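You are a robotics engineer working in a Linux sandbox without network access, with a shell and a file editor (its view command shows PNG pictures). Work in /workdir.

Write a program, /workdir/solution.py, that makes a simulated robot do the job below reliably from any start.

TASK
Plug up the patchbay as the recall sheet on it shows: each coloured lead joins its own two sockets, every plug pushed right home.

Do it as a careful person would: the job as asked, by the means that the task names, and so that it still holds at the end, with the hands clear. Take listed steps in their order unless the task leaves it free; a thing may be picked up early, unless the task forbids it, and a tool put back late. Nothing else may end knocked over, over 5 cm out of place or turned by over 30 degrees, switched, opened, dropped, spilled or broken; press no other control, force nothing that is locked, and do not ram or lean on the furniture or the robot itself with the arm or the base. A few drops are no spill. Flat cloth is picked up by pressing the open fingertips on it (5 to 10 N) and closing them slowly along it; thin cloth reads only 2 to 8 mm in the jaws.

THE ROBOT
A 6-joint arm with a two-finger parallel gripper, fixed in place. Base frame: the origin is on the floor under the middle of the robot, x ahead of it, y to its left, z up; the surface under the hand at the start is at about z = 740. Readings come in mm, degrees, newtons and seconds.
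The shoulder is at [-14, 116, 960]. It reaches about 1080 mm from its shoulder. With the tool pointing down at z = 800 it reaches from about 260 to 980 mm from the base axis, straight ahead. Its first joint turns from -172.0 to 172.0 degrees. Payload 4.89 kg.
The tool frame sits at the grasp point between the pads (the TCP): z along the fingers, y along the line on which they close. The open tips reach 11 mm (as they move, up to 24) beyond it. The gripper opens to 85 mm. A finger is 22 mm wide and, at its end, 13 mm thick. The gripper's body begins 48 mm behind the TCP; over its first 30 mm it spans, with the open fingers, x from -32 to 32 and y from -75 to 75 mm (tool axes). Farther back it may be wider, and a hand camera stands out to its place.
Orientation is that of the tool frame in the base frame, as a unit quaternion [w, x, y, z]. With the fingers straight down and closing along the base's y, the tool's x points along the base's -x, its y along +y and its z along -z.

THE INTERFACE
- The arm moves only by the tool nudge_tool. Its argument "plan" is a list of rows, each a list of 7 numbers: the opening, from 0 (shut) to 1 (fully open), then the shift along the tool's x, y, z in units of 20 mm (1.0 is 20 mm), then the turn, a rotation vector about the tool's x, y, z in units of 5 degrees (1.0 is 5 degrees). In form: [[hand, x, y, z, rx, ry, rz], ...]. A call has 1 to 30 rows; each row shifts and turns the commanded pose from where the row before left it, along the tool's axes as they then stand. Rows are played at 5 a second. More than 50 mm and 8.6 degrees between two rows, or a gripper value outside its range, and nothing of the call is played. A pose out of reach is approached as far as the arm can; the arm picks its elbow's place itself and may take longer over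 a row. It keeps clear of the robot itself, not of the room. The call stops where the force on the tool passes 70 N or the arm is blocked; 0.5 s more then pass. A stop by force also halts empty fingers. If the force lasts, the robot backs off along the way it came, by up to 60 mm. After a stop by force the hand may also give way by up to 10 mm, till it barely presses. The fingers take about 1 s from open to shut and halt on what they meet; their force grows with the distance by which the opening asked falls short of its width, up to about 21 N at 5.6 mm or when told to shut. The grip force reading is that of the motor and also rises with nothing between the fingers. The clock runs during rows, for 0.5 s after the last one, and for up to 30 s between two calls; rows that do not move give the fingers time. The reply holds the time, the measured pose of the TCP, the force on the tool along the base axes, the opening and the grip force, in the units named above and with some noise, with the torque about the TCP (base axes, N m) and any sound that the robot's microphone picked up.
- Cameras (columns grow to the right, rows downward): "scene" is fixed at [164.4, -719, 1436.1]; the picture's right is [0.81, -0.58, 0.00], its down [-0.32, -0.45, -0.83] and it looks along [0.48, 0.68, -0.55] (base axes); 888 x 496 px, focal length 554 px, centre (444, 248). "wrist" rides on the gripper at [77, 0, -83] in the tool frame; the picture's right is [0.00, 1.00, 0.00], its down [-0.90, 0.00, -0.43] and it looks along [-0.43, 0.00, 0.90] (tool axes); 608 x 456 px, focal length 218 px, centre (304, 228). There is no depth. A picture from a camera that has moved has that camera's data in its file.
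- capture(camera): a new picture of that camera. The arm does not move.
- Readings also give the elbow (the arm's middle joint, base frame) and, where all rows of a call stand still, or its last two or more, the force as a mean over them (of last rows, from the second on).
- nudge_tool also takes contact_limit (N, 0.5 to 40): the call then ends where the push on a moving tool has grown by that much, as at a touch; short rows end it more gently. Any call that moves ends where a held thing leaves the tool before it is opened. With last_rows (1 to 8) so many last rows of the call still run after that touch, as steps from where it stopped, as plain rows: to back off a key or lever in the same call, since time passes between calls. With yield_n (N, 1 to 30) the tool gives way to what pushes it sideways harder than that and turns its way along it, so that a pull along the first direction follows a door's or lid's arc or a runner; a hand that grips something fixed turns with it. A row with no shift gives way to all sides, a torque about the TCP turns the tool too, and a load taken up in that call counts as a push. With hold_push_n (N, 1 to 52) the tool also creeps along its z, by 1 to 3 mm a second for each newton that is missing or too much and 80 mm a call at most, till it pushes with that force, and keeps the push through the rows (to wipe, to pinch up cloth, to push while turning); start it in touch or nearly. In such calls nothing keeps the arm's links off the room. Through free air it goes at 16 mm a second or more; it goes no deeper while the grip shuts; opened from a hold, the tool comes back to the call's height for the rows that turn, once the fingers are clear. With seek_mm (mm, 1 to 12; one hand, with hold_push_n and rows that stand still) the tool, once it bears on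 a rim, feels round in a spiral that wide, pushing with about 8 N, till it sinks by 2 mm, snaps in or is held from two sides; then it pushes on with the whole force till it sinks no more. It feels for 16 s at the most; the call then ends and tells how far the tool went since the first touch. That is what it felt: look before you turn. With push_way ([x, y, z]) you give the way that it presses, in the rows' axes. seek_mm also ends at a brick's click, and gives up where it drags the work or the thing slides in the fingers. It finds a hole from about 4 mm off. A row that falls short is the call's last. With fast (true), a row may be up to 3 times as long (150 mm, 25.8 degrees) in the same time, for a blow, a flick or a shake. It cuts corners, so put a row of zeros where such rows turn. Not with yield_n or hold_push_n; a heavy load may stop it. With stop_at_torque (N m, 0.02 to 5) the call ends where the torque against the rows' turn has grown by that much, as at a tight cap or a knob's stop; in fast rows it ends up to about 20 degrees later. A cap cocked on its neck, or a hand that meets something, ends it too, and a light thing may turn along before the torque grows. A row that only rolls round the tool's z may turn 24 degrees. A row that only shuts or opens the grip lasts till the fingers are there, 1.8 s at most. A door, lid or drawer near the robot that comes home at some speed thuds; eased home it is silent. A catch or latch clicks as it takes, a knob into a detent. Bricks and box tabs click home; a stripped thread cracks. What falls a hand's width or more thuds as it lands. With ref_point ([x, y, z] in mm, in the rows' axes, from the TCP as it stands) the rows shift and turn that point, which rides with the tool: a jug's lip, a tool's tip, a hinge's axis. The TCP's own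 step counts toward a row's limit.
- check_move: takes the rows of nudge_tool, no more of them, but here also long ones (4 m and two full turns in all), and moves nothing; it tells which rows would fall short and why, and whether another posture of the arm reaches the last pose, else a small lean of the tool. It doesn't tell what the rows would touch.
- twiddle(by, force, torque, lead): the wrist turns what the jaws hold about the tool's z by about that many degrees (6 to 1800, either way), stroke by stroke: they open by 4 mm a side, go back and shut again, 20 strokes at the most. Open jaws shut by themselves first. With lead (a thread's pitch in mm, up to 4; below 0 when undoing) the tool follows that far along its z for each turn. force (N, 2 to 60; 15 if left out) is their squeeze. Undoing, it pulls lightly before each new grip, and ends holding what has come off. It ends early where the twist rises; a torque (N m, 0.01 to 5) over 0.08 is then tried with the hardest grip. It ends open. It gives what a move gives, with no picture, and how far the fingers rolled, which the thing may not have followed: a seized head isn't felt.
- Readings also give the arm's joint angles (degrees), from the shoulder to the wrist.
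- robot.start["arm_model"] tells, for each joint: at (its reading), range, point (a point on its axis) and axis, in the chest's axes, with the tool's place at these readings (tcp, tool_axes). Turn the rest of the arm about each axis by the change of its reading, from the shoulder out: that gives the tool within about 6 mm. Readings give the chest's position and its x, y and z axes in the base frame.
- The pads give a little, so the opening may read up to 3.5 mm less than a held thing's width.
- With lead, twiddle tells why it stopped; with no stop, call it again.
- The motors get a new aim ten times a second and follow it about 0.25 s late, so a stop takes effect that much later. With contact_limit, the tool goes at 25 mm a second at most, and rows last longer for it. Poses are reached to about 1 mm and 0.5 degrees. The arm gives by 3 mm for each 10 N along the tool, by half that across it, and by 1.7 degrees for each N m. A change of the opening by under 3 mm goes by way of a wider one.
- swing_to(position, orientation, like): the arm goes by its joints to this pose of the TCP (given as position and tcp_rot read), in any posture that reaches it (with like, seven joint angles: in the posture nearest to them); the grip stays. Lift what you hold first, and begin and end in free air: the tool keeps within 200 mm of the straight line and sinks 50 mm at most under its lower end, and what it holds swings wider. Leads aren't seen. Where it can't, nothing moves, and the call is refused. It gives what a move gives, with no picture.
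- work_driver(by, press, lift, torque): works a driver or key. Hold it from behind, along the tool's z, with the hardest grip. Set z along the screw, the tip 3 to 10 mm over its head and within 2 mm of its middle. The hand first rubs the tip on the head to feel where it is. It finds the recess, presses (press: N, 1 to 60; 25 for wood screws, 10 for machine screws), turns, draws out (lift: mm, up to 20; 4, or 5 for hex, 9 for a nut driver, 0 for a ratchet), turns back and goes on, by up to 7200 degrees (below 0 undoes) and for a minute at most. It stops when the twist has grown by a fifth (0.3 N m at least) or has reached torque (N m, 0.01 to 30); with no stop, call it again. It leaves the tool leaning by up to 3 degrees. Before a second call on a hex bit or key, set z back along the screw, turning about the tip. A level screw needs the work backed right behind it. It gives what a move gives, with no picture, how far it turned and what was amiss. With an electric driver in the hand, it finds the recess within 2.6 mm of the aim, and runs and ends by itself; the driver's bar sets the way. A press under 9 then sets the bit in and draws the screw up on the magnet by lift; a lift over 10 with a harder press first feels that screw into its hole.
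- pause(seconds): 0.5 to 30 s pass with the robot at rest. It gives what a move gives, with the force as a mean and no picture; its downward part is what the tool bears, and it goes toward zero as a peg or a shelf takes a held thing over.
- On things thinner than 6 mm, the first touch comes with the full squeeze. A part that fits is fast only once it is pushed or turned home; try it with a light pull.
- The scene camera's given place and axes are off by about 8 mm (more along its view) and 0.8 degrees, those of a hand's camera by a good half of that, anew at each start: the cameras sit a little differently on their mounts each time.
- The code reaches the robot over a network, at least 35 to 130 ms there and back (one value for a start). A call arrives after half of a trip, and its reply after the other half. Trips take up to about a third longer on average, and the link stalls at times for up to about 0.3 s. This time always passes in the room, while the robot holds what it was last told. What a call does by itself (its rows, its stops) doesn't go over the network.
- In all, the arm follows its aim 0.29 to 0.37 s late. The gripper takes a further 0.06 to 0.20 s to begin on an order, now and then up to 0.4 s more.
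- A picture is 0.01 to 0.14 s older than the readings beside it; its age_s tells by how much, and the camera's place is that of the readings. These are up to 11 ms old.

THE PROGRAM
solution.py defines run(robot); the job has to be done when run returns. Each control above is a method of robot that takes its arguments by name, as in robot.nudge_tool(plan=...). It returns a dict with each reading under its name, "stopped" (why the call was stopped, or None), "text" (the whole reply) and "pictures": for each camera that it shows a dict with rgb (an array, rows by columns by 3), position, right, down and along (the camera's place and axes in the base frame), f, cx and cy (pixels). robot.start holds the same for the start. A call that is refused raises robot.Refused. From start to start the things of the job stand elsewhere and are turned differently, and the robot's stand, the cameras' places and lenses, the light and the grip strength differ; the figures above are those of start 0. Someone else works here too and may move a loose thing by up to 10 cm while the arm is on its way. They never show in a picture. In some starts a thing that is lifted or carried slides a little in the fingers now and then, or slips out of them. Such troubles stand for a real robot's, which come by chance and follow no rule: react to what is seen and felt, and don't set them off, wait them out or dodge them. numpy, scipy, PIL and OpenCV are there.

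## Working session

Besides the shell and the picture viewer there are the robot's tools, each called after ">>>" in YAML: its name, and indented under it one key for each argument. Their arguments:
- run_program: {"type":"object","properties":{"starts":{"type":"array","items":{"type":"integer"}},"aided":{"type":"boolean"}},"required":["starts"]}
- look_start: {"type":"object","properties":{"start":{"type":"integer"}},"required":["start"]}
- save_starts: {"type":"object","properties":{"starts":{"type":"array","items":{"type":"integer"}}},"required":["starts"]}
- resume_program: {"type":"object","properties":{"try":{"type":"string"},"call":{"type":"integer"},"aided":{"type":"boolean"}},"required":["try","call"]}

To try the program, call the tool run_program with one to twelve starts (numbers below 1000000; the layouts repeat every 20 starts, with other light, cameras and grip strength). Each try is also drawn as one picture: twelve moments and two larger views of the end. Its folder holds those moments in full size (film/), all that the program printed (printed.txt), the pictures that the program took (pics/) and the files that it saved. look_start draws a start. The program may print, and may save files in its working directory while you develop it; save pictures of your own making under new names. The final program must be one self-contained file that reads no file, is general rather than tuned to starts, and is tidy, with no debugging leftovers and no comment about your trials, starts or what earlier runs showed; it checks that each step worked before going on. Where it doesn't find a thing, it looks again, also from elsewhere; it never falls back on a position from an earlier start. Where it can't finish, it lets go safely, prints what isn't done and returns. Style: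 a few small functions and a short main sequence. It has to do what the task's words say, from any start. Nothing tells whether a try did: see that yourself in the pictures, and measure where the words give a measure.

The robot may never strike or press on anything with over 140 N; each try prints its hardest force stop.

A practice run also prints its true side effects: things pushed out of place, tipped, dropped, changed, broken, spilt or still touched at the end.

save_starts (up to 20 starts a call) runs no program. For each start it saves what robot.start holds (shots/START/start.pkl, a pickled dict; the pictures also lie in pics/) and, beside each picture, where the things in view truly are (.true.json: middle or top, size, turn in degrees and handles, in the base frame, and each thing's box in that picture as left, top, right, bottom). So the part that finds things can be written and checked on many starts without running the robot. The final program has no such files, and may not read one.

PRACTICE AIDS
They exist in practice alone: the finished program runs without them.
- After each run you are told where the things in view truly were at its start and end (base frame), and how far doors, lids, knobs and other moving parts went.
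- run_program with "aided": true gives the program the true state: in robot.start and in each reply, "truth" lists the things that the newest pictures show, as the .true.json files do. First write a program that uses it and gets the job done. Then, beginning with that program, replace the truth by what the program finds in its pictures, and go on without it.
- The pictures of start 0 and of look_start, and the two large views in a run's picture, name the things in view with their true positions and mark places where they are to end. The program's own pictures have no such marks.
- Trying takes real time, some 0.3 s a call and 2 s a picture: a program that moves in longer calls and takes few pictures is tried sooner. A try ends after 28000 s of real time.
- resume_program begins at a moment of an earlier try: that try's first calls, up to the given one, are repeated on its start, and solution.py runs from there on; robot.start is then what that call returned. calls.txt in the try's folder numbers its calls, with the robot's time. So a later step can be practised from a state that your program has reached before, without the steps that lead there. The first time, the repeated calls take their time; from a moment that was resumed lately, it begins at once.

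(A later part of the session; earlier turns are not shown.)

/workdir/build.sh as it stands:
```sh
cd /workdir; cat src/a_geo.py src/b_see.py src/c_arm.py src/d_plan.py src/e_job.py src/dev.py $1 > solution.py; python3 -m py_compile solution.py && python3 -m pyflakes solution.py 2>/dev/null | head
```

```bash
cd /workdir && cat src/e_job.py
```

```text
# Heights of a plug over the table, in mm: carried past the sockets, and with its whole lead hanging free.
CARRY, HANG = 155, 460
BLOCKED, NARROW, PROUD = 300, 18.0, 2.5


class Job:
    def __init__(self, robot):
        self.arm, self.mount = Arm(robot), np.zeros(6)
        self.plugged, self.places, self.missed = {}, {}, []

    def look(self):
        return Paint(View(self.arm.picture(), self.mount), self.balance)

    def look_down(self, x, y):
        """Look at the table round a place in the rack's frame."""
        self.arm.move(self.rack.at([np.clip(x + 35, -310, -55), y, 225]), tool_rot(self.rack.yaw, 5), step=45, still=1)
        return self.look()

    def look_at_panel(self, y):
        self.arm.move(self.rack.at([-40, y, 215]), tool_rot(self.rack.yaw, 10), step=45, still=1)
        return self.look()

    def seated(self, colour, socket, out=0.0):
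        return Plug(colour, [*self.rack.at(SOCKETS[socket] - [COLLAR + out, 0, 0]), self.rack.yaw, 0])

    def holding(self, grip, place, heading=0.0):
        """The hand's pose with the held plug level at a place in the rack's frame."""
        return hand_pose(grip, Plug(None, [*self.rack.at(place), self.rack.yaw + heading, 0]))

    def find_rack(self):
        """Find the rack from afar, then measure it and the camera's mount from close by."""
        arm, enough = self.arm, 0.4 * (len(SOCKETS) - len(self.plugged))
        for y in (0, -150, 150):
            arm.move(np.array([450, y, 1020.0]), tool_rot(0, 45), step=45, still=1)
            far = arm.picture()
            rack, _, nuts = calibrate([far], spot_rack(View(far, self.mount), 740)[0], self.mount)
            log("far", rack.pose, nuts)
            if nuts < enough:
                continue
            pictures = []
            for *place, yaw, tilt in [(-110, 0, 200, 0, 62), (-90, -60, 170, 35, 45), (-90, 60, 170, -35, 45),
                                      (-60, 0, 160, 0, 25)]:
                arm.move(rack.at(place), tool_rot(rack.yaw + yaw, tilt), step=45, still=2)
                pictures.append(arm.picture())
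            rack, mount, nuts = calibrate(pictures, rack, self.mount)
            log("rack", rack.pose, mount, nuts)
            if nuts >= enough:
                self.rack, self.mount = rack, mount
                return True
        return False

    def find_patch(self):
        """Read the recall sheet."""
        for place in ([-120, 0, 415], [-160, 40, 430], [-100, -40, 390]):
            self.arm.move(self.rack.at(place), tool_rot(self.rack.yaw, 65), step=45, still=1)
            self.patch, self.balance = read_sheet(View(self.arm.picture(), self.mount), self.rack)
            if self.patch:
                return True
        return False

    def find_leads(self):
        """Note roughly where each lead's plugs lie."""
        paints = [self.look_down(-150, y) for y in (-200, 200)]
        for colour, (lower, _) in self.patch.items():
            plugs = [p for paint in paints for p in find_plugs(paint, colour, self.rack.table + RADIUS)]
            plugs = [p for p in plugs if p.score > max(0.5, max(p.score for p in plugs) - 0.2)]
            places = [self.rack.local(p.middle)[:2] for p in plugs] or [(-130, SOCKETS[lower, 1])]
            self.places[colour] = np.median(places, axis=0)
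        log("places", {c: p.round() for c, p in self.places.items()})

    def as_expected(self, paint):
        """Whether the rack stands where it did and its plugs are still in; takes note of what has changed."""
        nuts, y = set(find_nuts(paint.view, self.rack, 4)), self.rack.local(paint.view.eye)[1]
        if not nuts and sum(s not in self.plugged and abs(at[1] - y) < 150 for s, at in enumerate(SOCKETS)) > 3:
            log("RACK GONE")
            return not self.find_rack()
        came_out = nuts & set(self.plugged)
        for socket in came_out:
            log("CAME OUT", socket)
            self.places[self.plugged.pop(socket)] = np.array([-120, SOCKETS[socket, 1]])
        return not came_out

    def loose_plugs(self, paint, colour):
        """The plugs of this colour in the picture that are in no socket."""
        taken = [paint.view.pixel(self.seated(c, s).middle) for s, c in self.plugged.items() if c == colour]
        found = []
        for height in (RADIUS, 45):
            for plug in find_plugs(paint, colour, self.rack.table + height):
                pixel, (x, y, _) = paint.view.pixel(plug.middle), self.rack.local(plug.middle)
                if plug.score > 0.55 and (x < -12 or abs(y) > 270) and all(np.linalg.norm(pixel - t) > 9 for t in taken):
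                    found.append(plug)
                    taken.append(pixel)
        return sorted(found, key=lambda plug: -plug.score)

    def has_room(self, pos, rot):
        """Whether the hand can take this pose, clear of the rack and of the plugs in it."""
        x, y, z = self.rack.local(pos + HAND @ rot.T).T
        plugs = np.array([any(abs(at - SOCKETS[s, 1]) < 45 for s in self.plugged) for at in y])
        return can_reach(pos, rot) and not np.any((x > np.where(plugs & (z > 45), -44, -3)) & (abs(y) < 258) & (z < 160))

    def grasp_for(self, plug):
        """The hand's pose and opening to take a plug, turned a little if it has no room otherwise; or None."""
        for off in (0, 7, -7, 14, -14, 21, -21):
            pos, rot = hand_pose(GRIP, Plug(None, [*plug.middle, plug.yaw + off, np.clip(plug.rise, -20, 12)]))
            if self.has_room(pos, rot):
                return pos, rot, NARROW + 0.45 * abs(off)
        return None

    def bother(self, paint, plug):
        """How awkward it would be to take this plug; from BLOCKED on, its lead is better drawn clear first."""
        place = self.rack.local(plug.middle)
        if not self.grasp_for(plug):
            return np.inf
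        pads = plug.middle + patch_of(range(-8, 17, 4), (-25, -20, -15, 15, 20, 25)) @ plug.axes().T
        clutter = 1 - paint.view.sample(paint.bare(), pads[None]).mean()
        buried = plug.colour not in self.plugged.values() and covered(place, self.patch, self.plugged, 25) > 0
        return (BLOCKED * (buried + self.failures(plug.middle, 15)) + 200 * clutter + 80 * (1 - plug.score)
                + 0.1 * np.linalg.norm(place[:2] - self.places[plug.colour]))

    def search(self, colour):
        """Look for the lead's loose plugs, first where it was last known."""
        x, y = self.places[colour]
        for x, y in [(x, y), (x - 110, 0.7 * y), (-200, np.copysign(300, y)), (-200, 0), (-200, np.copysign(300, -y))]:
            paint = self.look_down(x, np.clip(y, -430, 400))
            plugs = self.loose_plugs(paint, colour)[:2]
            plugs = [p for p in plugs if p.score > min(0.7, plugs[0].score - 0.15) and self.failures(p.middle, 15) < 2]
            log("search", (round(x), round(y)), [(self.rack.local(p.middle).round(), int(p.yaw), round(float(p.score), 2), np.round(self.bother(paint, p))) for p in plugs])
            if plugs:
                break
        return paint, plugs

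    def failures(self, place, within):
        """How many of the latest grasps near this place came to nothing."""
        return sum(np.linalg.norm(place - at, axis=-1) < within for at in self.missed[-5:])

    def clear_spot(self, paint, colour, socket, side, later=frozenset()):
        """The cost and place of the best spot on that side of the socket for a plug to lie while `later` is plugged."""
        bare, y0 = paint.bare(but=colour), SOCKETS[socket, 1]
        next_up = [self.places[c] for c, ends in self.patch.items() if set(ends) & later and c != colour]

        def cost(x, y):
            around = self.rack.at([x, y, 3] + patch_of(range(-50, 51, 3), side * np.arange(-40, 66, 3)))
            clutter = 1 - paint.view.sample(bare, around[None]).mean()
            buried = sum(bool(covered((x + 45, y), self.patch, {*self.plugged, *later}, m)) for m in (35, 60))
            across = sum(min(y, y0) - 50 < at[1] < max(y, y0) + 50 for at in next_up)
            return 150 * clutter + 50 * buried + 40 * across + 0.1 * abs(x + 220) + 0.5 * max(abs(y) - 310, 0)

        return min((cost(x, y), (x, y)) for x in range(-300, -179, 20) for y in y0 + side * np.array([150, 170, 190]))

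    def choose(self, paint, plugs, zone, steps):
        """The handiest plug and its bother; for a lead's first plug also the spot to lay its other one on.

        A lead lies down tidily only toward the side that it is already bent to."""
        colour, socket, _ = steps[0]
        later = {socket, *(s for _, s, _ in takewhile(lambda step: step[0] != colour, steps[1:]))}
        spots = {side: self.clear_spot(zone, colour, socket, side, later) for side in (1, -1)} if zone else {0: (0, None)}
        options = [(np.inf, np.inf, None, None)]
        for plug in plugs:
            bent, bother = sum((p.middle - plug.middle) @ plug.side for p in plugs), self.bother(paint, plug)
            options += [(bother + cost + 70 * (bent * side < 0), bother, plug, spot) for side, (cost, spot) in spots.items()]
        log("spots", spots, "->", min(options, key=lambda option: option[0])[::3])
        return min(options, key=lambda option: option[0])[1:]

    def hover(self, pos, rot, opening):
        """Come down over a grasp from above."""
        self.arm.opening = opening
        self.arm.follow([(np.r_[pos[:2], self.rack.table + CARRY + 25], rot), (pos + 70 * UP, rot)], step=35, still=1)

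    def touch_down(self, pos, rot, opening):
        """Lower the hand to a grasp, or until it meets something."""
        self.arm.opening = opening
        self.arm.move(pos + 22 * UP, rot, step=20)
        self.arm.move(pos - 2.5 * UP, rot, step=2, contact_limit=4)
        log("down", self.arm.pos - pos, self.arm.force, opening)

    def measure(self, far, plug):
        """Measure a plug from close by, or from elsewhere if it is hidden there; ends over it. None if it is gone."""
        self.hover(*self.grasp_for(plug))
        near = self.look()
        found = locate(far, plug, near, self.loose_plugs(near, plug.colour), self.rack.table)
        if not found:
            near = self.look_down(*self.rack.local(plug.middle + 100 * plug.axis)[:2])
            found = locate(far, plug, near, self.loose_plugs(near, plug.colour), self.rack.table)
            log("second view", found and found.score)
            if found:
                self.hover(*self.grasp_for(plug))
        return found

    def pick(self, paint, plug):
        """Grasp a plug by its barrel; gives where it sits in the hand, or None."""
        arm, plug = self.arm, self.measure(paint, plug)
        if not (grasp := plug and self.grasp_for(plug)):
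            log("lost at hover", plug)
            return None
        log("fit", self.rack.local(plug.middle), plug.pose[3:], plug.score, truth(plug))
        self.touch_down(*grasp)
        if arm.pos[2] > max(grasp[0][2], self.rack.table + RADIUS - GRIP.middle[2]) + 2.5:
            return None
        arm.move(arm.pos + 0.7 * UP)
        arm.grip(0)
        level = arm.rot @ tool_rot(0, TILT).T
        grip = Plug(plug.colour, plug.moved(level.T, -level.T @ arm.pos).pose * [1, 0, 1, 0, 1])
        log("shut", arm.width, grip.pose, arm.force)
        return grip if self.holds_plug() else None

    def holds_plug(self):
        return 12.5 < self.arm.width < 15.5

    def let_go(self):
        """Open the fingers and take the hand up out of the leads."""
        arm = self.arm
        arm.relax()
        arm.grip(max(arm.opening, OPEN))
        back = arm.pos - 35 * arm.rot[:, 2]
        arm.follow([(back, arm.rot), (np.r_[back[:2], max(back[2], self.rack.table + 195)], arm.rot)], step=25)

    def lift(self):
        """Lift the held plug, gently among other leads; if its lead is caught, lay it down again."""
        arm, start = self.arm, self.arm.pos
        among = covered(self.rack.local(start) + [30, 0, 0], self.patch, self.plugged, 40)
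        if arm.move(np.r_[start[:2], self.rack.table + CARRY + 20], **dict(step=5, contact_limit=8) if among else {"step": 22}):
            return True
        arm.move(start + 5 * UP, step=5, contact_limit=12)
        arm.grip(OPEN)
        return False

    def lay_partner(self, grip, socket, spot):
        """Lift the whole lead, and lower it so that its free plug comes to lie at the spot."""
        (x, y), y0 = spot, SOCKETS[socket, 1]
        start, hang = self.rack.local(self.arm.pos), np.array([x + 80, y0 + 1.08 * (y - y0), HANG])
        path = [[np.clip(start[0], -200, -130), start[1], HANG + 40], hang + 40 * UP, hang]
        if not self.arm.follow([self.holding(grip, place) for place in path], step=28, still=3):
            return False
        self.places[grip.colour] = np.array(spot)
        return self.arm.move(*self.holding(grip, [-85, y0, CARRY]), step=22)

    def see_grip(self, grip):
        """Measure the held plug and the sockets anew; None if the plug can't go in as it is held."""
        picture = self.arm.picture()
        rack, _, nuts = calibrate([picture], self.rack, self.mount, [4, 4, 0.01, 0.5] + [0.01] * 6)
        log("track", rack.pose - self.rack.pose, nuts)
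        self.rack = rack
        paint = Paint(View({**picture, **self.arm.camera}, self.mount), self.balance)
        seen = fit_plug([paint], grip, np.array([1.5, 0.01, 1, 0.01, 10]), sides=False)
        log("grip", grip.pose, seen.pose, seen.score, self.arm.width, truth(seen.moved(self.arm.rot @ tool_rot(0, TILT).T, self.arm.pos)))
        return seen if self.holds_plug() and seen.score > 0.5 and -25 < seen.rise < 9 else None

    def enter(self, grip, socket, lean):
        """Bring the held plug's tip into the socket; gives where it sits in the hand, or None."""
        arm = self.arm

        def pose(out):
            return hand_pose(grip, self.seated(grip.colour, socket, out), lean)

        pos, rot = pose(48)
        above = pos + self.rack.axes @ [-18, -0.6 * lean, CARRY - SOCKETS[socket, 2]]
        if not arm.follow([(above, rot), (pos, rot)], step=20, still=1):
            return None
        for _ in range(3):
            if not (grip := self.see_grip(grip)):
                return None
            arm.settle(*pose(35))
            arm.move(*pose(20), step=1.5, contact_limit=8)
            log("enter", self.rack.axes.T @ (arm.pos - pose(0)[0]), arm.force)
            if 24 < (pose(0)[0] - arm.pos) @ self.rack.inward < 33:
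                arm.follow([], still=3, hold_push_n=9, seek_mm=4, push_way=(arm.rot.T @ self.rack.inward).tolist())
                log("seek", self.rack.axes.T @ (arm.pos - pose(0)[0]), arm.force)
            if (pose(0)[0] - arm.pos) @ self.rack.inward < 24:
                return grip
            arm.move(*pose(48), step=10, still=1)
        return None

    def gap(self, paint, colour, socket):
        """How far the plug stands out of its socket; None if it isn't seen there."""
        doubt = np.array([6, 0.01, 0.01, 0.01, 0.01])
        plug = max((fit_plug([paint], self.seated(colour, socket, out), doubt, sides=False) for out in range(0, 25, 6)),
                   key=lambda p: p.score)
        log("gap", socket, -self.rack.local(plug.middle)[0] - COLLAR, plug.score)
        return -self.rack.local(plug.middle)[0] - COLLAR if plug.score > 0.45 else None

    def push_home(self, grip, socket, lean, snaps):
        """Push until the plug snaps home, taking a new hold where that is needed; else draw it out again."""
        arm, inward = self.arm, self.rack.inward
        for _ in range(3):
            home = hand_pose(grip, self.seated(grip.colour, socket), lean)[0]
            arm.move(arm.pos + ((home - arm.pos) @ inward + 6) * inward, step=1.5, contact_limit=21, still=1)
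            short = (home - arm.pos) @ inward
            log("push", self.rack.axes.T @ (arm.pos - home), arm.force, arm.snaps - snaps)
            if arm.snaps > snaps and short < 2.5:
                return True
            arm.relax()
            arm.grip(OPEN)
            gap = self.gap(self.look(), grip.colour, socket)
            if gap is not None and gap < 1.5:
                return True
            grip = self.regrip(grip.colour, socket, max(short, 2) if gap is None else gap, lean)
            if not self.holds_plug():
                break
        if not arm.move(arm.pos - 45 * inward, step=3, contact_limit=20):
            arm.grip(OPEN)
        return False

    def regrip(self, colour, socket, gap, lean):
        """Take hold of a plug that stands out of its socket."""
        grip = Plug(colour, GRIP.pose + [2, 0, 0, 0, 0])
        self.arm.settle(*hand_pose(grip, self.seated(colour, socket, gap), lean))
        self.arm.grip(0)
        return grip

    def spot_beside(self, paint, colour, socket):
        """The best spot on either side of a socket, and that side."""
        return min((*self.clear_spot(paint, colour, socket, side), side) for side in (1, -1))[1:]

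    def put_down(self, colour, socket):
        """Lay what the fingers still hold on a clear part of the table."""
        arm = self.arm
        arm.follow([], still=4)
        self.places[colour] = self.rack.local(arm.pos)[:2]
        if arm.opening == 0 and arm.width > 1.5 and self.lift():
            spot, side = self.spot_beside(self.look_down(-260, SOCKETS[socket, 1]), None, socket)
            arm.follow([self.holding(GRIP, [*spot, z], 80 * side) for z in (CARRY, 55)], step=25)
            arm.move(*self.holding(GRIP, [*spot, RADIUS], 80 * side), step=4, contact_limit=3)
            self.places[colour] = np.array(spot)

    def cable_grasp(self, paint, colour, miss, heading):
        """The hand's pose for a clear stretch of the cable, where `miss` of its place is least; or None."""
        points, yaws, scores = find_cable(paint, colour, self.rack.table + 2.5)
        good = (scores > 0.3) & (np.hypot(*points.T[:2]) > 300) & (self.rack.local(points)[:, 0] < -110)
        good &= self.failures(points, 35) == 0
        if not good.any():
            return None
        points, yaws, scores = points[good], yaws[good], scores[good]
        buried = np.array([covered(place, self.patch, self.plugged, 20) > 0 for place in self.rack.local(points)])
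        i = np.argmax(scores - 0.008 * miss(points) - 0.3 * buried)
        log("cable", self.rack.local(points[i]), yaws[i], scores[i])
        return points[i] + 21.5 * UP, tool_rot((yaws[i] - heading + 90) % 180 - 90 + heading, 0), NARROW

    def take_cable(self, zone, colour, miss):
        arm = self.arm
        if not (rough := self.cable_grasp(zone, colour, miss, self.rack.yaw)):
            return False
        self.hover(*rough)
        near = self.look()
        grasp = self.cable_grasp(near, colour, lambda points: np.linalg.norm(points - rough[0], axis=1), near.view.yaw)
        if grasp:
            self.touch_down(*grasp)
            arm.grip(0)
            log("cable shut", arm.width, self.rack.local(arm.pos))
        held = grasp and 1.5 < arm.width < 8
        self.missed = [] if held else [*self.missed, rough[0]]
        return held

    def move_lead(self, colour):
        """Draw an unplugged lead out by its bend, and lay it down beside the rack, askew so that its plugs part."""
        arm, rack, plugs = self.arm, self.rack, self.rack.at([*self.places[colour], 0])
        if not self.take_cable(self.look_down(-290, self.places[colour][1]), colour, lambda points: off_far_end(points, plugs)):
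            return
        others = [self.places[c][1] for c in self.patch if c != colour and c not in self.plugged.values()]
        sides = sorted((-325, 325), key=lambda y: abs(y - self.places[colour][1]))
        y = max(sides, key=lambda y: min([130] + [abs(y - other) for other in others]))
        dx, dy, _ = plugs - arm.pos
        yaw = wrap(heading_of(arm.rot) - np.degrees(np.arctan2(dy, dx)) - np.copysign(50, y))
        rot = tool_rot(rack.yaw + np.clip(yaw, -100, 100), 0)
        path = [(-240, rack.local(arm.pos)[1], 440), (-200, y, 440), (-20, y, 390), (-50, y, 310), (-230, y, 210)]
        if arm.follow([(arm.pos + 280 * UP, arm.rot)] + [(rack.at(p), rot) for p in path], step=28):
            arm.move(rack.at([-300, y, 45]), step=22)
            self.places[colour] = np.array([-100, 0.9 * y])
        else:
            self.places[colour] = rack.local(arm.pos)[:2]
            arm.move(rack.at([-260, self.places[colour][1], 45]), step=22)

    def free_end(self, colour, socket, plug):
        """Draw the free end of a half plugged lead to a clear spot, its plug pointing away from the socket."""
        arm, rack, anchor = self.arm, self.rack, self.seated(colour, socket).middle
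        zone = self.look_down(-300, SOCKETS[socket, 1])
        if not self.take_cable(zone, colour, lambda points: abs(np.linalg.norm(points - plug.middle, axis=1) - 55) if plug
                               else off_far_end(points, anchor)):
            return
        (x, y), side = self.spot_beside(zone, colour, socket)
        onward = plug.middle - arm.pos if plug else arm.pos - anchor
        rot = tool_rot(rack.yaw + side * (80 if -arm.rot[:, 0] @ onward > 0 else -100), 0)
        clear = rack.at([-310, np.clip(rack.local(arm.pos)[1] - SOCKETS[socket, 1], -150, 150) + SOCKETS[socket, 1], 110])
        path = [(arm.pos + 25 * UP, arm.rot), (clear, arm.rot), (rack.at([x, y - 30 * side, 110]), rot),
                (rack.at([x, y - 55 * side, 45]), rot)]
        if not arm.follow(path, step=5, contact_limit=7):
            arm.move(np.r_[arm.pos[:2], rack.table + 45], step=5, contact_limit=7)
        self.places[colour] = rack.local(arm.pos)[:2] + [0, 50 * side]

    def plug_in(self, steps, before):
        """Try the first of the steps; tells what came of it, as `before` does for the earlier tries."""
        colour, socket, lean = steps[0]
        log("==", colour, socket, lean, before)
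        anchor = next((s for s, c in self.plugged.items() if c == colour), None)
        zone = self.look_down(-260, SOCKETS[socket, 1]) if anchor is None else None
        paint, plugs = self.search(colour)
        if not self.as_expected(paint):
            return "changed"
        bother, plug, spot = self.choose(paint, plugs, zone, steps)
        if plugs:
            self.places[colour] = self.rack.local((plug or plugs[0]).middle)[:2]
        if (before[-1:] in (["not in"], ["home"]) or not plug) and self.found_in(colour, socket):
            return "found in"
        if not plug or bother >= BLOCKED and before[-2:] != ["pulled"] * 2:
            if anchor is None:
                self.move_lead(colour)
            else:
                self.free_end(colour, anchor, plugs[0] if plugs else None)
            log("pulled", self.rack.local(self.arm.pos), self.arm.width, self.arm.force)
            return "pulled"
        grip, snaps = self.pick(paint, plug), self.arm.snaps
        if not (grip and self.lift()):
            self.missed.append(plug.middle)
            return "missed"
        self.missed = []
        held = (not spot or self.lay_partner(grip, socket, spot)) and self.enter(grip, socket, lean)
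        if held and self.push_home(held, socket, lean, snaps):
            self.plugged[socket] = colour
            return "home"
        scene(self)
        self.put_down(colour, socket)
        return "not in"

    def found_in(self, colour, socket):
        """Whether the socket has its plug after all; if that stands out, it is pushed home."""
        paint = self.look_at_panel(SOCKETS[socket, 1])
        gap = self.gap(paint, colour, socket)
        if gap is None or gap < 10 and socket in find_nuts(paint.view, self.rack, 4):
            return False
        self.plugged[socket] = colour
        if gap > PROUD:
            self.press_again(socket, gap)
        return socket in self.plugged

    def inspect(self):
        """Look along the panel; gives how far each plug that is seen stands out of its socket."""
        gaps = {}
        for y in (-130, 0, 130):
            paint = self.look_at_panel(y)
            self.as_expected(paint)
            for socket, colour in self.plugged.items():
                if abs(SOCKETS[socket, 1] - y) < 110 and (gap := self.gap(paint, colour, socket)) is not None:
                    gaps[socket] = min(gap, gaps.get(socket, gap))
        return {socket: gap for socket, gap in gaps.items() if socket in self.plugged}

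    def press_again(self, socket, gap):
        """Push home a plug that has crept out of its socket."""
        colour, lean = self.plugged[socket], lean_for(socket, self.plugged)
        if lean is not None:
            pos, rot = hand_pose(GRIP, self.seated(colour, socket, gap), lean)
            self.arm.opening = OPEN
            self.arm.move(pos - 150 * rot[:, 2], rot)
            self.arm.move(pos - 10 * rot[:, 2], step=5, contact_limit=6)
            if not self.push_home(self.regrip(colour, socket, gap, lean), socket, lean, self.arm.snaps):
                self.put_down(self.plugged.pop(socket), socket)
            self.let_go()

    def plug_all(self):
        """Plug whatever can be reached, trying each socket several times if need be."""
        tries = [[] for _ in SOCKETS]
        while steps := plan(self.patch, self.places, self.plugged, {s for s, made in enumerate(tries) if len(made) >= 12}):
            socket = steps[0][1]
            tries[socket].append(self.plug_in(steps, tries[socket]))
            self.let_go()
        print("plugged", len(self.plugged), "tries", {s: t for s, t in enumerate(tries) if t and t != ["home"]})


def run(robot):
    job = Job(Spy(robot))
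    if not (job.find_rack() and job.find_patch()):
        print("Nothing is plugged: the patchbay or its recall sheet was not found.")
        return
    job.find_leads()
    proud = {}
    for _ in range(3):
        for socket, gap in proud.items():
            job.press_again(socket, gap)
        job.plug_all()
        proud = {socket: gap for socket, gap in job.inspect().items() if gap > PROUD}
        undone = [c for c, ends in job.patch.items() if any(s in proud or s not in job.plugged for s in ends)]
        if not undone:
            break
    job.arm.move(job.rack.at([-250, 0, 350]))
    print("Not plugged right home: " + ", ".join(undone) if undone else "Every lead is plugged as the sheet shows.")
```

```bash
cd /workdir && cat src/a_geo.py src/b_see.py
```

```text
from functools import cache
from itertools import pairwise, takewhile

import cv2
import numpy as np
from scipy import ndimage
from scipy.optimize import least_squares, linear_sum_assignment
from scipy.spatial.transform import Rotation

UP = np.array([0.0, 0.0, 1.0])

# The patchbay, in mm: two staggered rows of eight sockets, each row beside a light label strip.
PITCH, ROW_GAP, LOW_ROW = 52.0, 50.0, 62.5
SOCKETS = np.array([[0.0, PITCH * (3.75 - i - 0.5 * low), LOW_ROW + ROW_GAP * (1 - low)]
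                    for low in (0, 1) for i in range(8)])


def turn(axis, degrees):
    return Rotation.from_euler(axis, degrees, degrees=True).as_matrix()


def tool_rot(yaw, tilt):
    """The tool heading `yaw`, its fingers swung forward from straight down by `tilt`."""
    return turn("z", yaw) @ turn("y", -tilt) @ np.diag([-1.0, 1.0, -1.0])


class View:
    """A picture with its camera; `mount` corrects the camera's given place and axes."""

    def __init__(self, picture, mount=np.zeros(6)):
        self.picture, self.rgb, self.f = picture, picture["rgb"], picture["f"]
        axes = np.column_stack([picture[k] for k in ("right", "down", "along")])
        self.eye = picture["position"] + axes @ mount[:3]
        self.axes = axes @ Rotation.from_rotvec(mount[3:], degrees=True).as_matrix()
        self.centre = np.array([picture["cx"], picture["cy"]]) - 0.5
        self.yaw = np.degrees(np.arctan2(-axes[0, 0], axes[1, 0]))

    def pixel(self, points):
        q = (points - self.eye) @ self.axes
        return self.centre + self.f * q[..., :2] / np.maximum(q[..., 2:], 1e-3)

    def sample(self, image, points):
        uv = self.pixel(points).astype(np.float32)
        return cv2.remap(image, uv[..., 0], uv[..., 1], cv2.INTER_LINEAR)

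    def grey(self):
        return self.rgb.astype(np.float32).mean(axis=2)


class Rack:
    """The rack's frame: origin on the table under the middle of the sockets, x into the panel."""

    def __init__(self, pose):
        self.pose, self.origin, self.yaw = np.array(pose), np.array(pose[:3]), pose[3]
        self.axes = turn("z", self.yaw)
        self.inward, self.table = self.axes[:, 0], pose[2]

    def at(self, local):
        return self.origin + np.asarray(local, float) @ self.axes.T

    def local(self, point):
        return (point - self.origin) @ self.axes


def spot_rack(view, table):
    """Search the table for the two light strips on the dark panel; gives the rack and its contrast."""
    along = np.linspace(-215, 215, 15)
    strips = (LOW_ROW - 14.6, LOW_ROW + ROW_GAP + 14.6)
    light = [(y, z) for y in np.r_[along, [-218, 218] * 3] for z in strips]
    dark = [(y, z) for y in along for z in (30, 75, 100, 142)] + [(y, z) for y in [-229, 229] * 3 for z in strips]
    y, z = np.array(light + dark).T
    grey = cv2.GaussianBlur(view.grey(), (0, 0), 0.7)

    def best(xs, ys, yaws):
        found = []
        for yaw in yaws:
            places = np.stack(np.meshgrid(xs, ys, [table]), -1).reshape(-1, 1, 3)
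            seen = np.minimum(view.sample(grey, places + np.column_stack([0 * y, y, z]) @ turn("z", yaw).T), 130)
            score = seen[:, :len(light)].mean(1) - seen[:, len(light):].mean(1)
            found.append((score.max(), *places[score.argmax(), 0], yaw))
        return max(found)

    _, x0, y0, _, yaw = best(np.arange(450, 1100, 8), np.arange(-450, 451, 15), np.arange(-30, 31, 3))
    near = np.arange(-20, 21)
    score, *pose = best(x0 + near, y0 + 2 * near, yaw + near[::2] / 5)
    return Rack(pose), score


def nut_pattern(step):
    """A socket's hexagonal nut with its dark hole, and the part of it that is compared."""
    y, z = np.meshgrid(*[np.arange(-8, 8.01, step)] * 2)
    flats = np.max([abs(y * np.cos(a) + z * np.sin(a)) for a in np.radians([30, 90, 150])], axis=0)
    nut = cv2.GaussianBlur(((flats < 6.4) & (np.hypot(y, z) > 3.5)).astype(np.float32), (0, 0), 0.5 / step)
    return nut, ((abs(z) < 5.5) & (abs(y) < 8)).astype(np.float32)


def find_nuts(view, rack, reach):
    """The pixels of the empty sockets seen within `reach` mm of where the rack has them."""
    step, grey, found = 0.25, np.sqrt(view.grey()), {}
    nut, mask = nut_pattern(step)
    y, z = np.meshgrid(*[np.arange(-8 - reach, 8.01 + reach, step)] * 2)
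    for i, socket in enumerate(SOCKETS):
        points = rack.at(socket + np.stack([0 * y, y, z], -1))
        fit = cv2.matchTemplate(view.sample(grey, points), nut, cv2.TM_CCOEFF_NORMED, mask=mask)
        fit = np.nan_to_num(fit, posinf=0, neginf=0)
        row, col = np.unravel_index(fit.argmax(), fit.shape)
        if fit.max() > 0.75 and 0 < min(row, col) and max(row, col) < len(fit) - 1:
            found[i] = view.pixel(points[row + len(nut) // 2, col + len(nut) // 2])
    return found


def calibrate(pictures, rack, mount, doubt=(500, 500, 500, 100, 25, 25, 25, 3, 3, 3)):
    """Fit the rack's pose and the hand camera's mount to the sockets in these pictures; counts those seen."""
    x = guess = np.r_[rack.pose, mount]
    for reach in (10, 4):
        nuts = [find_nuts(View(p, x[4:]), Rack(x[:4]), reach) for p in pictures]

        def misses(x):
            places = Rack(x[:4]).at(SOCKETS)
            off = [View(p, x[4:]).pixel(places[list(n)]) - list(n.values()) for p, n in zip(pictures, nuts) if n]
            return np.concatenate([*map(np.ravel, off), (x - guess) / doubt])

        x = least_squares(misses, x, loss="soft_l1", f_scale=0.3).x
    return Rack(x[:4]), x[4:], min(map(len, nuts))


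# The leads' hues and how far they may stray, in degrees; the white lead has none.
HUES = {"red": (1, 14), "orange": (24, 14), "yellow": (47, 14), "green": (134, 22), "blue": (223, 20),
        "purple": (270, 20), "pink": (328, 21)}
COLOURS = [*HUES, "white"]

# A plug along its axis, in mm from the middle of its coloured barrel.
BOOT_END, BARREL_END, BARREL_FRONT, COLLAR, TIP, RADIUS = -24.5, -15.1, 14.8, 19.0, 49.0, 7.0


def hue_and_chroma(rgb):
    hsv = cv2.cvtColor(rgb.astype(np.float32), cv2.COLOR_RGB2HSV)
    return hsv[..., 0], hsv[..., 1] * hsv[..., 2], hsv[..., 2]


def hue_gap(hue, colour):
    return abs((hue - HUES[colour][0] + 180) % 360 - 180)


def read_sheet(view, rack):
    """The sheet's diagram as {colour: (lower socket, upper socket)}, and the white balance of its paper."""
    y, up = np.meshgrid(np.arange(230.0, -231, -1), np.arange(300.0, 140, -1))
    flat = view.sample(view.rgb, rack.at(np.stack([18 + 0.353 * up, y, 150 + 0.935 * up], -1)))
    paper = np.median(flat.reshape(-1, 3), axis=0)
    hue, chroma, _ = hue_and_chroma(cv2.blur(flat * (paper.mean() / paper), (7, 7)))
    lattices = [(np.repeat([row, row + round(62.5 * size)], 8), np.round(col - SOCKETS[:, 1] * size * 48 / 52).astype(int))
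                for row in range(30, 85) for col in range(215, 246) for size in (0.96, 0.98, 1, 1.02, 1.04)]
    dots = max(lattices, key=lambda lattice: chroma[lattice].sum())
    tinted = chroma[dots] > 0.2 * paper.mean()
    cost = np.array([np.where(tinted, hue_gap(hue[dots], c), 90) for c in HUES] + [90.0 * tinted])
    upper, lower = (linear_sum_assignment(cost[:, row:row + 8])[1] + row for row in (0, 8))
    if max(cost[range(8), upper].max(), cost[range(8), lower].max()) > 18:
        return None, None
    return {c: (int(lower[i]), int(upper[i])) for i, c in enumerate(COLOURS)}, paper.mean() / paper


class Paint:
    """How strongly each pixel of a view shows each lead's colour."""

    def __init__(self, view, balance):
        self.view, rgb = view, cv2.GaussianBlur(view.rgb * balance, (0, 0), 0.6)
        _, chroma, value = hue_and_chroma(rgb)
        grey = np.median(rgb[(chroma < 0.12 * value) & (value > 50)], axis=0)
        hue, self.chroma, self.value = hue_and_chroma(rgb * grey.mean() / grey)
        glare = cv2.dilate(view.rgb[..., 0], None) > 245
        self.hue = np.where(glare & (hue > 270), np.maximum(hue, 320), hue)  # over-exposed pink reads as purple
        self.around = cv2.medianBlur(np.uint8(np.clip(self.value, 0, 255)), 51).astype(np.float32) + 1
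        self.dark = np.clip(2.2 - 3 * self.value / self.around, 0, 1)
        self.grey = grey.mean()

    def strength(self, colour):
        if colour == "white":
            return np.maximum(self.value - 2.5 * self.chroma, 0)
        return self.chroma * np.clip((HUES[colour][1] - hue_gap(self.hue, colour)) / 6, 0, 1)

    def mask(self, colour, white=0.95):
        if colour == "white":
            return np.clip((self.strength(colour) / self.around - white) / 0.15, 0, 1) * np.clip(self.value / 25 - 3, 0, 1)
        vivid = 0.12 if colour == "pink" else 0.3
        return np.clip((self.strength(colour) / (self.value + 20) - vivid) / 0.1, 0, 1)

    def cable(self, colour):
        return self.mask(colour, white=1.08)

    def bare(self, but=None):
        """Where nothing but the grey table shows, or the lead of that colour."""
        tinted = np.clip((self.chroma / (self.value + 20) - 0.15) / 0.1, 0, 1)
        bare = (1 - np.maximum(tinted, self.cable("white"))) * (self.value > 0.3 * self.grey)
        return (np.maximum(bare, cv2.dilate(self.cable(but), np.ones((5, 5)))) if but else bare).astype(np.float32)


class Plug:
    """A plug's pose: the middle of its barrel, and the yaw and rise of its axis in degrees."""

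    def __init__(self, colour, pose, score=0.0):
        self.colour, self.pose, self.score = colour, np.array(pose, float), score
        self.middle, (self.yaw, self.rise) = self.pose[:3], self.pose[3:]
        yaw, rise = np.radians(self.pose[3:])
        self.axis = np.array([np.cos(yaw) * np.cos(rise), np.sin(yaw) * np.cos(rise), np.sin(rise)])
        self.side = np.array([-np.sin(yaw), np.cos(yaw), 0])

    def axes(self):
        return turn("z", self.yaw) @ turn("y", -self.rise)

    def moved(self, rot, shift):
        x, y, z = rot @ self.axis
        angles = np.degrees([np.arctan2(y, x), np.arcsin(z)])
        return Plug(self.colour, [*(rot @ self.middle + shift), *angles], self.score)


def skin(middle, axis, eye, spots):
    """Points on plugs, given as (along the axis, radius, angle from the side that faces the eye)."""
    middle, axis = middle[..., None, :], axis[..., None, :]
    across = np.cross(axis, eye - middle)
    across /= np.linalg.norm(across, axis=-1, keepdims=True)
    along, radius, angle = spots.T[..., None]
    angle = np.radians(angle)
    return middle + along * axis + radius * (np.cos(angle) * np.cross(across, axis) + np.sin(angle) * across)


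BARREL_SPOTS = [(s, RADIUS, a) for s in (-10, -5, 0, 5, 10, 13) for a in (-40, 0, 40)]
BOOT_SPOTS = [(s, 3.5, a) for s in (-22, -20, -18) for a in (-15, 15)]
CABLE_SPOTS = [(s, 2.5, 0) for s in (-29, -32, -35)]
BARE_SPOTS = [(s, 10, a) for s in (-8, 0, 8) for a in (-90, 90)] + [(17.5, RADIUS, 0), (26, 3, 0), (32, 3, 0), (40, 3, 0)]
LOOK_SPOTS = [BARREL_SPOTS, BOOT_SPOTS, CABLE_SPOTS, BARE_SPOTS]


def likeness(paint, mask, middles, axes):
    """From 0 to 1, how much the picture looks like a plug of the mask's colour at each pose."""
    view = paint.view
    barrel, boot, cable, bare = (
        view.sample(image, skin(middles, axes, view.eye, np.array(spots, float))).mean(-1)
        for image, spots in zip((mask, paint.dark * (1 - mask), mask, mask), LOOK_SPOTS))
    return barrel * (0.3 + 0.7 * boot) * (0.7 + 0.3 * cable) * (1 - 0.9 * bare)


def find_plugs(paint, colour, height):
    """The plugs of this colour that lie about level at this height, the likeliest first."""
    view, mask = paint.view, paint.mask(colour)
    x, y = np.meshgrid(np.arange(-120, 300, 1.5), np.arange(-330, 330, 1.5))
    ground = np.array([*view.eye[:2], height]) + np.stack([x, y, 0 * x], -1) @ turn("z", view.yaw).T
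    thick = cv2.blur(view.sample(mask, ground), (7, 7))
    middles = ground[(thick > 0.7) & (np.linalg.norm(ground - view.eye, axis=-1) < 1.9 * (view.eye[2] - height))]
    middles = middles[::len(middles) // 2500 + 1]
    if not len(middles):
        return []
    yaws = np.arange(-180, 180, 8)
    scores = np.array([likeness(paint, mask, middles, turn("z", yaw)[:, 0]) for yaw in yaws])
    plugs = []
    while scores.max() > 0.4 and len(plugs) < 4:
        k, i = np.unravel_index(scores.argmax(), scores.shape)
        plugs.append(Plug(colour, [*middles[i], yaws[k], 0], scores.max()))
        scores[:, np.linalg.norm(middles - middles[i], axis=1) < 12] = 0
    return plugs


# Points on the edges of a plug's colour, as for skin(), each with its way out along and across the axis.
EDGES = np.array([(s, RADIUS, a, 0, 1) for s in np.linspace(-11, 13, 9) for a in (-90, 90)]
                 + [(BARREL_FRONT, RADIUS, a, 1, 0) for a in np.linspace(-40, 40, 7)]
                 + [(BARREL_END, 4.2, a, -1, 0) for a in np.linspace(-30, 30, 5)]
                 + [(BOOT_END, 2.6, a, 1, 0) for a in (-20, 0, 20)])


def outline(plug, eye):
    """The edge points of a plug as seen from `eye`, and points 1 mm outside of these."""
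    graze = np.degrees(np.arccos(RADIUS / max(np.linalg.norm(np.cross(plug.axis, eye - plug.middle)), 20)))
    inside = np.column_stack([EDGES[:, :2], np.clip(EDGES[:, 2], -graze, graze)])
    outside = inside + np.pad(EDGES[:, 3:], ((0, 0), (0, 1)))
    return skin(plug.middle, plug.axis, eye, inside), skin(plug.middle, plug.axis, eye, outside)


def find_edges(paint, strength, plug, reach):
    """For each outline point: the nearby pixel where the colour ends, the way out there, and whether it is sharp."""
    inner, outer = (paint.view.pixel(p) for p in outline(plug, paint.view.eye))
    scale = paint.view.f / np.linalg.norm(plug.middle - paint.view.eye)
    way = (outer - inner) / np.linalg.norm(outer - inner, axis=1, keepdims=True)
    steps = np.arange(-reach * scale - 1, reach * scale + 1, 0.1)
    line = inner[:, None] + steps[:, None] * way[:, None]
    profile = ndimage.map_coordinates(strength, [line[..., 1], line[..., 0]], order=1)
    fall = -ndimage.gaussian_filter1d(profile, 6, order=1, mode="nearest")
    best = (fall * np.exp(-0.5 * (steps / (reach * scale)) ** 2)).argmax(1)
    for _ in range(8):
        best = np.clip(best + np.sign(np.gradient(fall, axis=1)[range(len(best)), best]).astype(int), 0, len(steps) - 1)
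    sharp = (fall[range(len(best)), best] > 0.006 * profile.max(1) + 0.1) & (best > 3) & (best < len(steps) - 4)
    bleed = 0.07 if plug.colour == "white" else 0.28
    return inner + (steps[best, None] + bleed) * way, way, sharp


def fit_plug(paints, guess, doubt, sides=True):
    """Fit a plug's outline to the views, trusting the guess within `doubt`; its score is the share that fits."""
    plug, strengths = guess, [p.strength(guess.colour) for p in paints]
    used = np.tile(sides | (EDGES[:, 3] != 0), len(paints))
    for reach in (5, 2.5, 1.5):
        edges = [find_edges(p, s, plug, reach) for p, s in zip(paints, strengths)]
        sharp = np.concatenate([e[2] for e in edges]) & used

        def misses(pose):
            off = [((p.view.pixel(outline(Plug(None, pose), p.view.eye)[0]) - at) * way).sum(1)
                   for p, (at, way, _) in zip(paints, edges)]
            return np.r_[np.concatenate(off)[sharp], 0.5 * (pose - guess.pose) / doubt]

        fit = least_squares(misses, plug.pose, loss="cauchy", f_scale=0.4 * reach, x_scale=doubt, max_nfev=25)
        plug = Plug(guess.colour, fit.x, (abs(fit.fun[:-5]) < 0.8).sum() / used.sum())
    return plug


def locate(far, plug, near, candidates, table):
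    """A plug found in the far view, measured together with the one in the near view that matches it; or None."""
    matches = []
    for other in candidates:
        rays = np.column_stack([plug.middle - far.view.eye, near.view.eye - other.middle])
        along = np.linalg.lstsq(rays, near.view.eye - far.view.eye, rcond=None)[0]
        miss = np.linalg.norm(rays @ along - near.view.eye + far.view.eye)
        middle = near.view.eye - along[1] * rays[:, 1]
        if miss < 6 and -8 < middle[2] - table < 80:
            matches.append((miss + 0.1 * (middle[2] - table), [*middle, other.yaw, 0]))
    if not matches:
        return None
    plug = fit_plug([far, near], Plug(plug.colour, min(matches)[1]), np.array([6, 6, 6, 12, 6.0]))
    return plug if plug.score > 0.5 else None


def patch_of(xs, ys):
    """The points of a level grid, as offsets."""
    return np.array([(x, y, 0) for x in xs for y in ys], float)


def find_cable(paint, colour, height):
    """Places where this lead lies with bare table on both sides: the points, their yaws and how clear they are."""
    view, mask, bare = paint.view, paint.cable(colour), paint.bare()
    ground = np.array([*view.eye[:2], height]) + patch_of(range(-80, 250, 2), range(-250, 250, 2)) @ turn("z", view.yaw).T
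    seen = view.sample(mask, ground.reshape(-1, 250, 3))
    wide = cv2.dilate(np.uint8(cv2.blur(seen, (15, 15)) > 0.8), np.ones((61, 61)))
    points = ground[((seen > 0.6) & (wide == 0)).ravel()]
    points = np.r_[ground[:1], points[::len(points) // 3000 + 1]]
    line, pad = patch_of(range(-12, 13, 4), [0]), patch_of((-10, 0, 10), (6, 11, 16, 21))
    yaws = np.arange(-90, 90, 10)
    scores = np.array([np.prod([view.sample(image, points[:, None] + offsets @ turn("z", yaw).T).mean(1)
                                for image, offsets in ((mask, line), (bare, pad), (bare, -pad))], axis=0) for yaw in yaws])
    return points, yaws[scores.argmax(0)], scores.max(0)


def off_far_end(points, root):
    """How far each point of a cable is from the place just short of its farthest reach from `root`."""
    reach = np.linalg.norm(points - root, axis=1)
    return abs(reach - reach.max() + 20)
```

```bash
cd /workdir && cat src/c_arm.py src/d_plan.py src/dev.py; cat tries.py; cat lg.sh; cat pm.py
```

```text
TILT, ROLL, OPEN = 20.0, 38.0, 22.0
# Where a plug sits in the hand, in level axes at the TCP, and the corners of the hand in its own axes.
GRIP = Plug(None, [5.0, 0, -20.5, 0, 0])
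HAND = np.array([(x, side * y, z) for side in (-1, 1) for x, y, z in [
    (-11, 25, 22), (11, 25, 22), (-18, 50, -25), (18, 50, -25), (-32, 45, -48), (32, 45, -48), (100, 45, -75)]])


def hand_pose(grip, plug, roll=0.0):
    """The TCP's pose that puts a plug, held as in `grip`, at the pose of `plug`, the hand leaning right by `roll`."""
    level = plug.axes() @ turn("x", roll) @ grip.axes().T
    return plug.middle - level @ grip.middle, level @ tool_rot(0, TILT)


def wrist_at(pos, rot):
    """Where the arm's wrist is at this pose, from the first joint's axis at shoulder height."""
    return pos - 242 * rot[:, 2] - [60, 0, 960]


def in_reach(pos, rot):
    """The position, drawn in toward the robot if the arm can't stretch that far."""
    wrist = wrist_at(pos, rot)
    most = np.hypot(100 + np.sqrt(805 ** 2 - wrist[2] ** 2), 134)
    return pos - max(1 - most / np.hypot(*wrist[:2]), 0) * wrist * [1, 1, 0]


def wrap(degrees):
    return (degrees + 180) % 360 - 180


def heading_of(rot):
    return np.degrees(np.arctan2(-rot[0, 1], rot[1, 1]))


def twist_at(pos, rot):
    """The angle of the arm's last joint at this pose."""
    x, y, _ = wrist_at(pos, rot)
    return wrap(heading_of(rot) + np.degrees(np.arctan2(134, np.hypot(x, y)) - np.arctan2(y, x)))


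def can_reach(pos, rot):
    return np.allclose(in_reach(pos, rot), pos) and np.hypot(*pos[:2]) > 290 and abs(twist_at(pos, rot)) < 163


def the_long_way(poses):
    """The poses after the first, with one put between two wherever the last joint has far to turn."""
    for (pos, rot), (next_pos, next_rot) in pairwise(poses):
        twist = twist_at(next_pos, next_rot) - twist_at(pos, rot)
        if abs(twist) > 140:
            yield (pos + next_pos) / 2, turn("z", twist / 2) @ rot
        yield next_pos, next_rot


class Arm:
    """The arm's latest readings, and straight moves of the TCP in the base frame."""

    def __init__(self, robot):
        self.robot, self.opening, self.snaps = robot, 85.0, 0
        self.note(robot.start)
        picture, level = robot.start["pictures"]["wrist"], tool_rot(0, TILT) @ self.rot.T
        self.camera = {k: level @ picture[k] for k in ("right", "down", "along")}
        self.camera["position"] = level @ (picture["position"] - self.pos)

    def note(self, reply):
        w, x, y, z = reply["tcp_rot"]
        self.pos, self.rot = np.array(reply["position"]), Rotation.from_quat([x, y, z, w]).as_matrix()
        self.force, self.width = np.array(reply["ft_force"]), reply["grip_width"]
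        self.snaps += "snap" in str(reply.get("heard"))
        return reply

    def play(self, rows, **options):
        """Play rows; False if the robot stopped them."""
        return not self.note(self.robot.nudge_tool(plan=rows, **options))["stopped"]

    def follow(self, poses, step=30.0, still=0, **options):
        """Go straight from pose to pose in rows of at most `step` mm; False if stopped or fallen short."""
        rows, ends, pos, rot = [], [], self.pos, self.rot
        for next_pos, next_rot in the_long_way([(pos, rot), *poses]):
            way = in_reach(next_pos, next_rot) - pos
            twist = Rotation.from_matrix(rot.T @ next_rot).as_rotvec(degrees=True)
            count = int(np.ceil(max(np.linalg.norm(way) / step, np.linalg.norm(twist) / 8, 1)))
            for i in range(count):
                along = Rotation.from_rotvec(-twist * i / count, degrees=True).apply(rot.T @ way)
                rows.append([self.opening / 85, *(along / count / 20).tolist(), *(twist / count / 5).tolist()])
                ends.append(pos + way * (i + 1) / count)
            pos, rot = pos + way, next_rot
        rows += [[self.opening / 85, 0, 0, 0, 0, 0, 0]] * still
        ends += [pos] * still
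        for i in range(0, len(rows), 30):
            if not self.play(rows[i:i + 30], **options) or np.linalg.norm(self.pos - ends[:i + 30][-1]) > 15:
                log("   SHORT", self.pos, ends[:i + 30][-1], options, self.force) if options.get("step") != 2 and np.linalg.norm(self.pos - ends[:i + 30][-1]) > 25 else None
                return False
        return True

    def move(self, pos, rot=None, **options):
        return self.follow([(pos, self.rot if rot is None else rot)], **options)

    def settle(self, pos, rot):
        """Go to a pose and correct what the readings still show amiss."""
        for _ in range(4):
            self.move(pos, rot, step=10, still=1)
            if np.linalg.norm(self.pos - pos) < 0.6:
                break

    def relax(self):
        """Give way to the force on the tool."""
        if np.linalg.norm(self.force) > 3:
            self.move(self.pos + 0.15 * self.force, still=1)

    def grip(self, opening):
        self.opening = opening
        self.follow([], still=2)

    def picture(self):
        return self.robot.capture(camera="wrist")["pictures"]["wrist"]


# How far from the panel the loops of plugged leads reach, in mm.
LOOPS = 255


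def lean_for(socket, taken):
    """How far the hand must lean to reach a socket past the plugs that are in; None if it can't."""
    steps = {round((SOCKETS[socket, 1] - SOCKETS[s, 1]) / (PITCH / 2)) for s in taken}
    if socket < 8 or not steps & {-1, 1}:
        return 0.0
    return next((way * ROLL for way in (1, -1) if not steps & {way, 2 * way, 3 * way}), None)


def covered(place, patch, taken, margin):
    """How many of the leads that hang from the taken sockets pass over a place on the table."""
    spans = ([SOCKETS[s, 1] for s in ends if s in taken] for ends in patch.values())
    return sum(place[0] > -LOOPS and min(ys) - margin < place[1] < max(ys) + margin for ys in spans if ys)


def plan(patch, places, plugged, given_up):
    """The steps (colour, socket, lean) that leave the fewest leads half plugged or buried under others."""
    def next_socket(colour, taken):
        return next((s for s in patch[colour] if s not in taken and s not in given_up), None)

    @cache
    def best(taken, waiting):
        options = [(1000 * (16 - len(taken)), ())]
        for colour in patch:
            socket, others = next_socket(colour, taken), tuple(c for c in waiting if c != colour)
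            if socket is None or (lean := lean_for(socket, taken)) is None or len(others) == len(waiting) > 1:
                continue
            cost = 20 * len(others) + 10 * bool(lean)
            if colour in waiting:
                cost += 25 * (colour != waiting[-1])
            else:
                cost += sum(10 * covered(places[colour], patch, taken, margin) ** 0.5 for margin in (0, 20, 40))
                cost += 40 * covered(SOCKETS[socket], patch, taken, 0)
            rest, steps = best(taken | {socket}, others + (colour,) * (next_socket(colour, taken | {socket}) is not None))
            options.append((cost + rest, ((colour, socket, lean), *steps)))
        return min(options)

    return best(frozenset(plugged), tuple(c for c in plugged.values() if next_socket(c, plugged) is not None))[1]


import pickle, time, sys
np.set_printoptions(precision=1, suppress=True, linewidth=200)
T0 = time.time()
LOG = open("log.txt", "w")
DEV = {"truth": None, "n": 0, "calls": 0, "t": 0}
def log(*a):
    print("[%d %.0f %.0f]" % (DEV["calls"], DEV["t"], time.time()-T0), *[("%.2f" % x if isinstance(x, float) else x) for x in a], file=LOG, flush=True)
def truth(plug):
    best = None
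    for t in DEV["truth"] or []:
        if t["name"] == plug.colour + " jack plug":
            d = plug.middle + 12 * plug.axis - t["centre"]
            if np.linalg.norm(d) < 20:
                best = "T err %s yaw %.1f tilt %s" % (plug.axes().T @ d, (plug.yaw - t.get("yaw", 0)) % 180 - 90, t.get("tilt"))
    return best
class Spy:
    def __init__(s, robot):
        s.r = robot; s.start = robot.start; s.Refused = robot.Refused
    def __getattr__(s, name):
        f = getattr(s.r, name)
        def g(**k):
            r = f(**k); DEV["calls"] += 1; DEV["text"] = r.get("text", ""); DEV["t"] = r.get("t", DEV["t"])
            if name == "capture":
                DEV["truth"] = r.get("truth")
            if r.get("heard") and r.get("heard") != "snap":
                log("   HEARD", r.get("heard"))
            if r.get("stopped") and "as much as was asked" not in r["stopped"]:
                log("   STOP", r["stopped"][:75])
            return r
        return g
def scene(job):
    job.arm.robot.capture(camera="scene")
import sys,re,glob
# prints only the steps that were not a plain success
L=[l for l in open(glob.glob('runs/%s*'%sys.argv[1])[0]+'/log.txt') if l.startswith('[')]
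blocks=[]
for l in L:
    if '] == ' in l: blocks.append([])
    if blocks: blocks[-1].append(l)
def short(l):
    l=re.sub(r'array|np.float64|np.float32| T err.*| None$','',l.rstrip()); l=re.sub(r'^\[(\d+) \d+ \d+\]',r'\1',l)
    l=l.replace('((','(').replace('])',']').replace('.,',',').replace('.]',']'); l=re.sub(r"\['(missed|pulled|home|changed).*",'',l)
    return re.sub(' +',' ',l)[:125]
for b in blocks:
    ok=sum('] push' in l for l in b)==1 and any('] push' in l and l.endswith(' 1\n') for l in b) and not any(k in l for l in b for k in('seek','STOP','HEARD','SHORT','CAME'))
    if ok and b[0].rstrip().endswith('[]'): continue
    for l in b:
        if re.search(r'\] (track|spots|cable \[|shut)',l) or ok and not re.search(r'\] (==|search)',l): continue
        if '] gap' in l and b is blocks[-1]: continue
        print(short(l))
# short view of a log:  sh lg.sh 014_start42 [width]
grep -vE "\] (track|gap|spots|enter|grip|push) " runs/$1*/log.txt | sed -E 's/array|np.float64|np.float32//g; s/ T err.*//; s/ None$//; s/\(\(/(/g; s/\]\)/]/g; s/\.,/,/g; s/\.\]/]/g; s/ +/ /g; s/^\[([0-9]+) [0-9]+ [0-9]+\]/\1/' | cut -c1-${2:-130}
import sys,glob,cv2,numpy as np
# pm.py run cols scale call...  (call numbers as in log: nearest capture at or before)
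run=glob.glob('runs/%s*'%sys.argv[1])[0]; cols=int(sys.argv[2]); sc=float(sys.argv[3])
caps=[int(l.split()[0]) for l in open(run+'/calls.txt') if 'capture' in l]
pics=[p for p in sorted(glob.glob(run+'/pics/*.png'),key=lambda p:int(p.split('/')[-1].split('_')[0])) if not p.split('/')[-1].startswith('000')]
caps=caps[-len(pics):]
ims=[]
for a in sys.argv[4:]:
    i=max(k for k,c in enumerate(caps) if c<=int(a)); im=cv2.imread(pics[i])
    if 'wrist' in pics[i]: im=np.ascontiguousarray(im[::-1,::-1][(0 if a.startswith('+') else 100):])
    else: im=cv2.resize(im,(608,340),interpolation=cv2.INTER_AREA)
    im=cv2.resize(im,None,fx=sc,fy=sc,interpolation=cv2.INTER_CUBIC if sc>1 else cv2.INTER_AREA)
    cv2.putText(im,str(caps[i]),(5,18),0,0.6,(0,255,255),2); ims.append(im)
H=max(i.shape[0] for i in ims); W=max(i.shape[1] for i in ims)
ims=[np.pad(i,((0,H-i.shape[0]+2),(0,W-i.shape[1]+2),(0,0))) for i in ims]
while len(ims)%cols: ims.append(ims[0]*0)
cv2.imwrite('tmp/a.png',np.vstack([np.hstack(ims[i:i+cols]) for i in range(0,len(ims),cols)]))
```

```bash
cd /workdir && sed -i 's/seen.score > 0.5 and -25 < seen.rise < 9/seen.score > 0.4 and -25 < seen.rise < 9/' src/e_job.py && sh build.sh
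```

```text
(no output)
```

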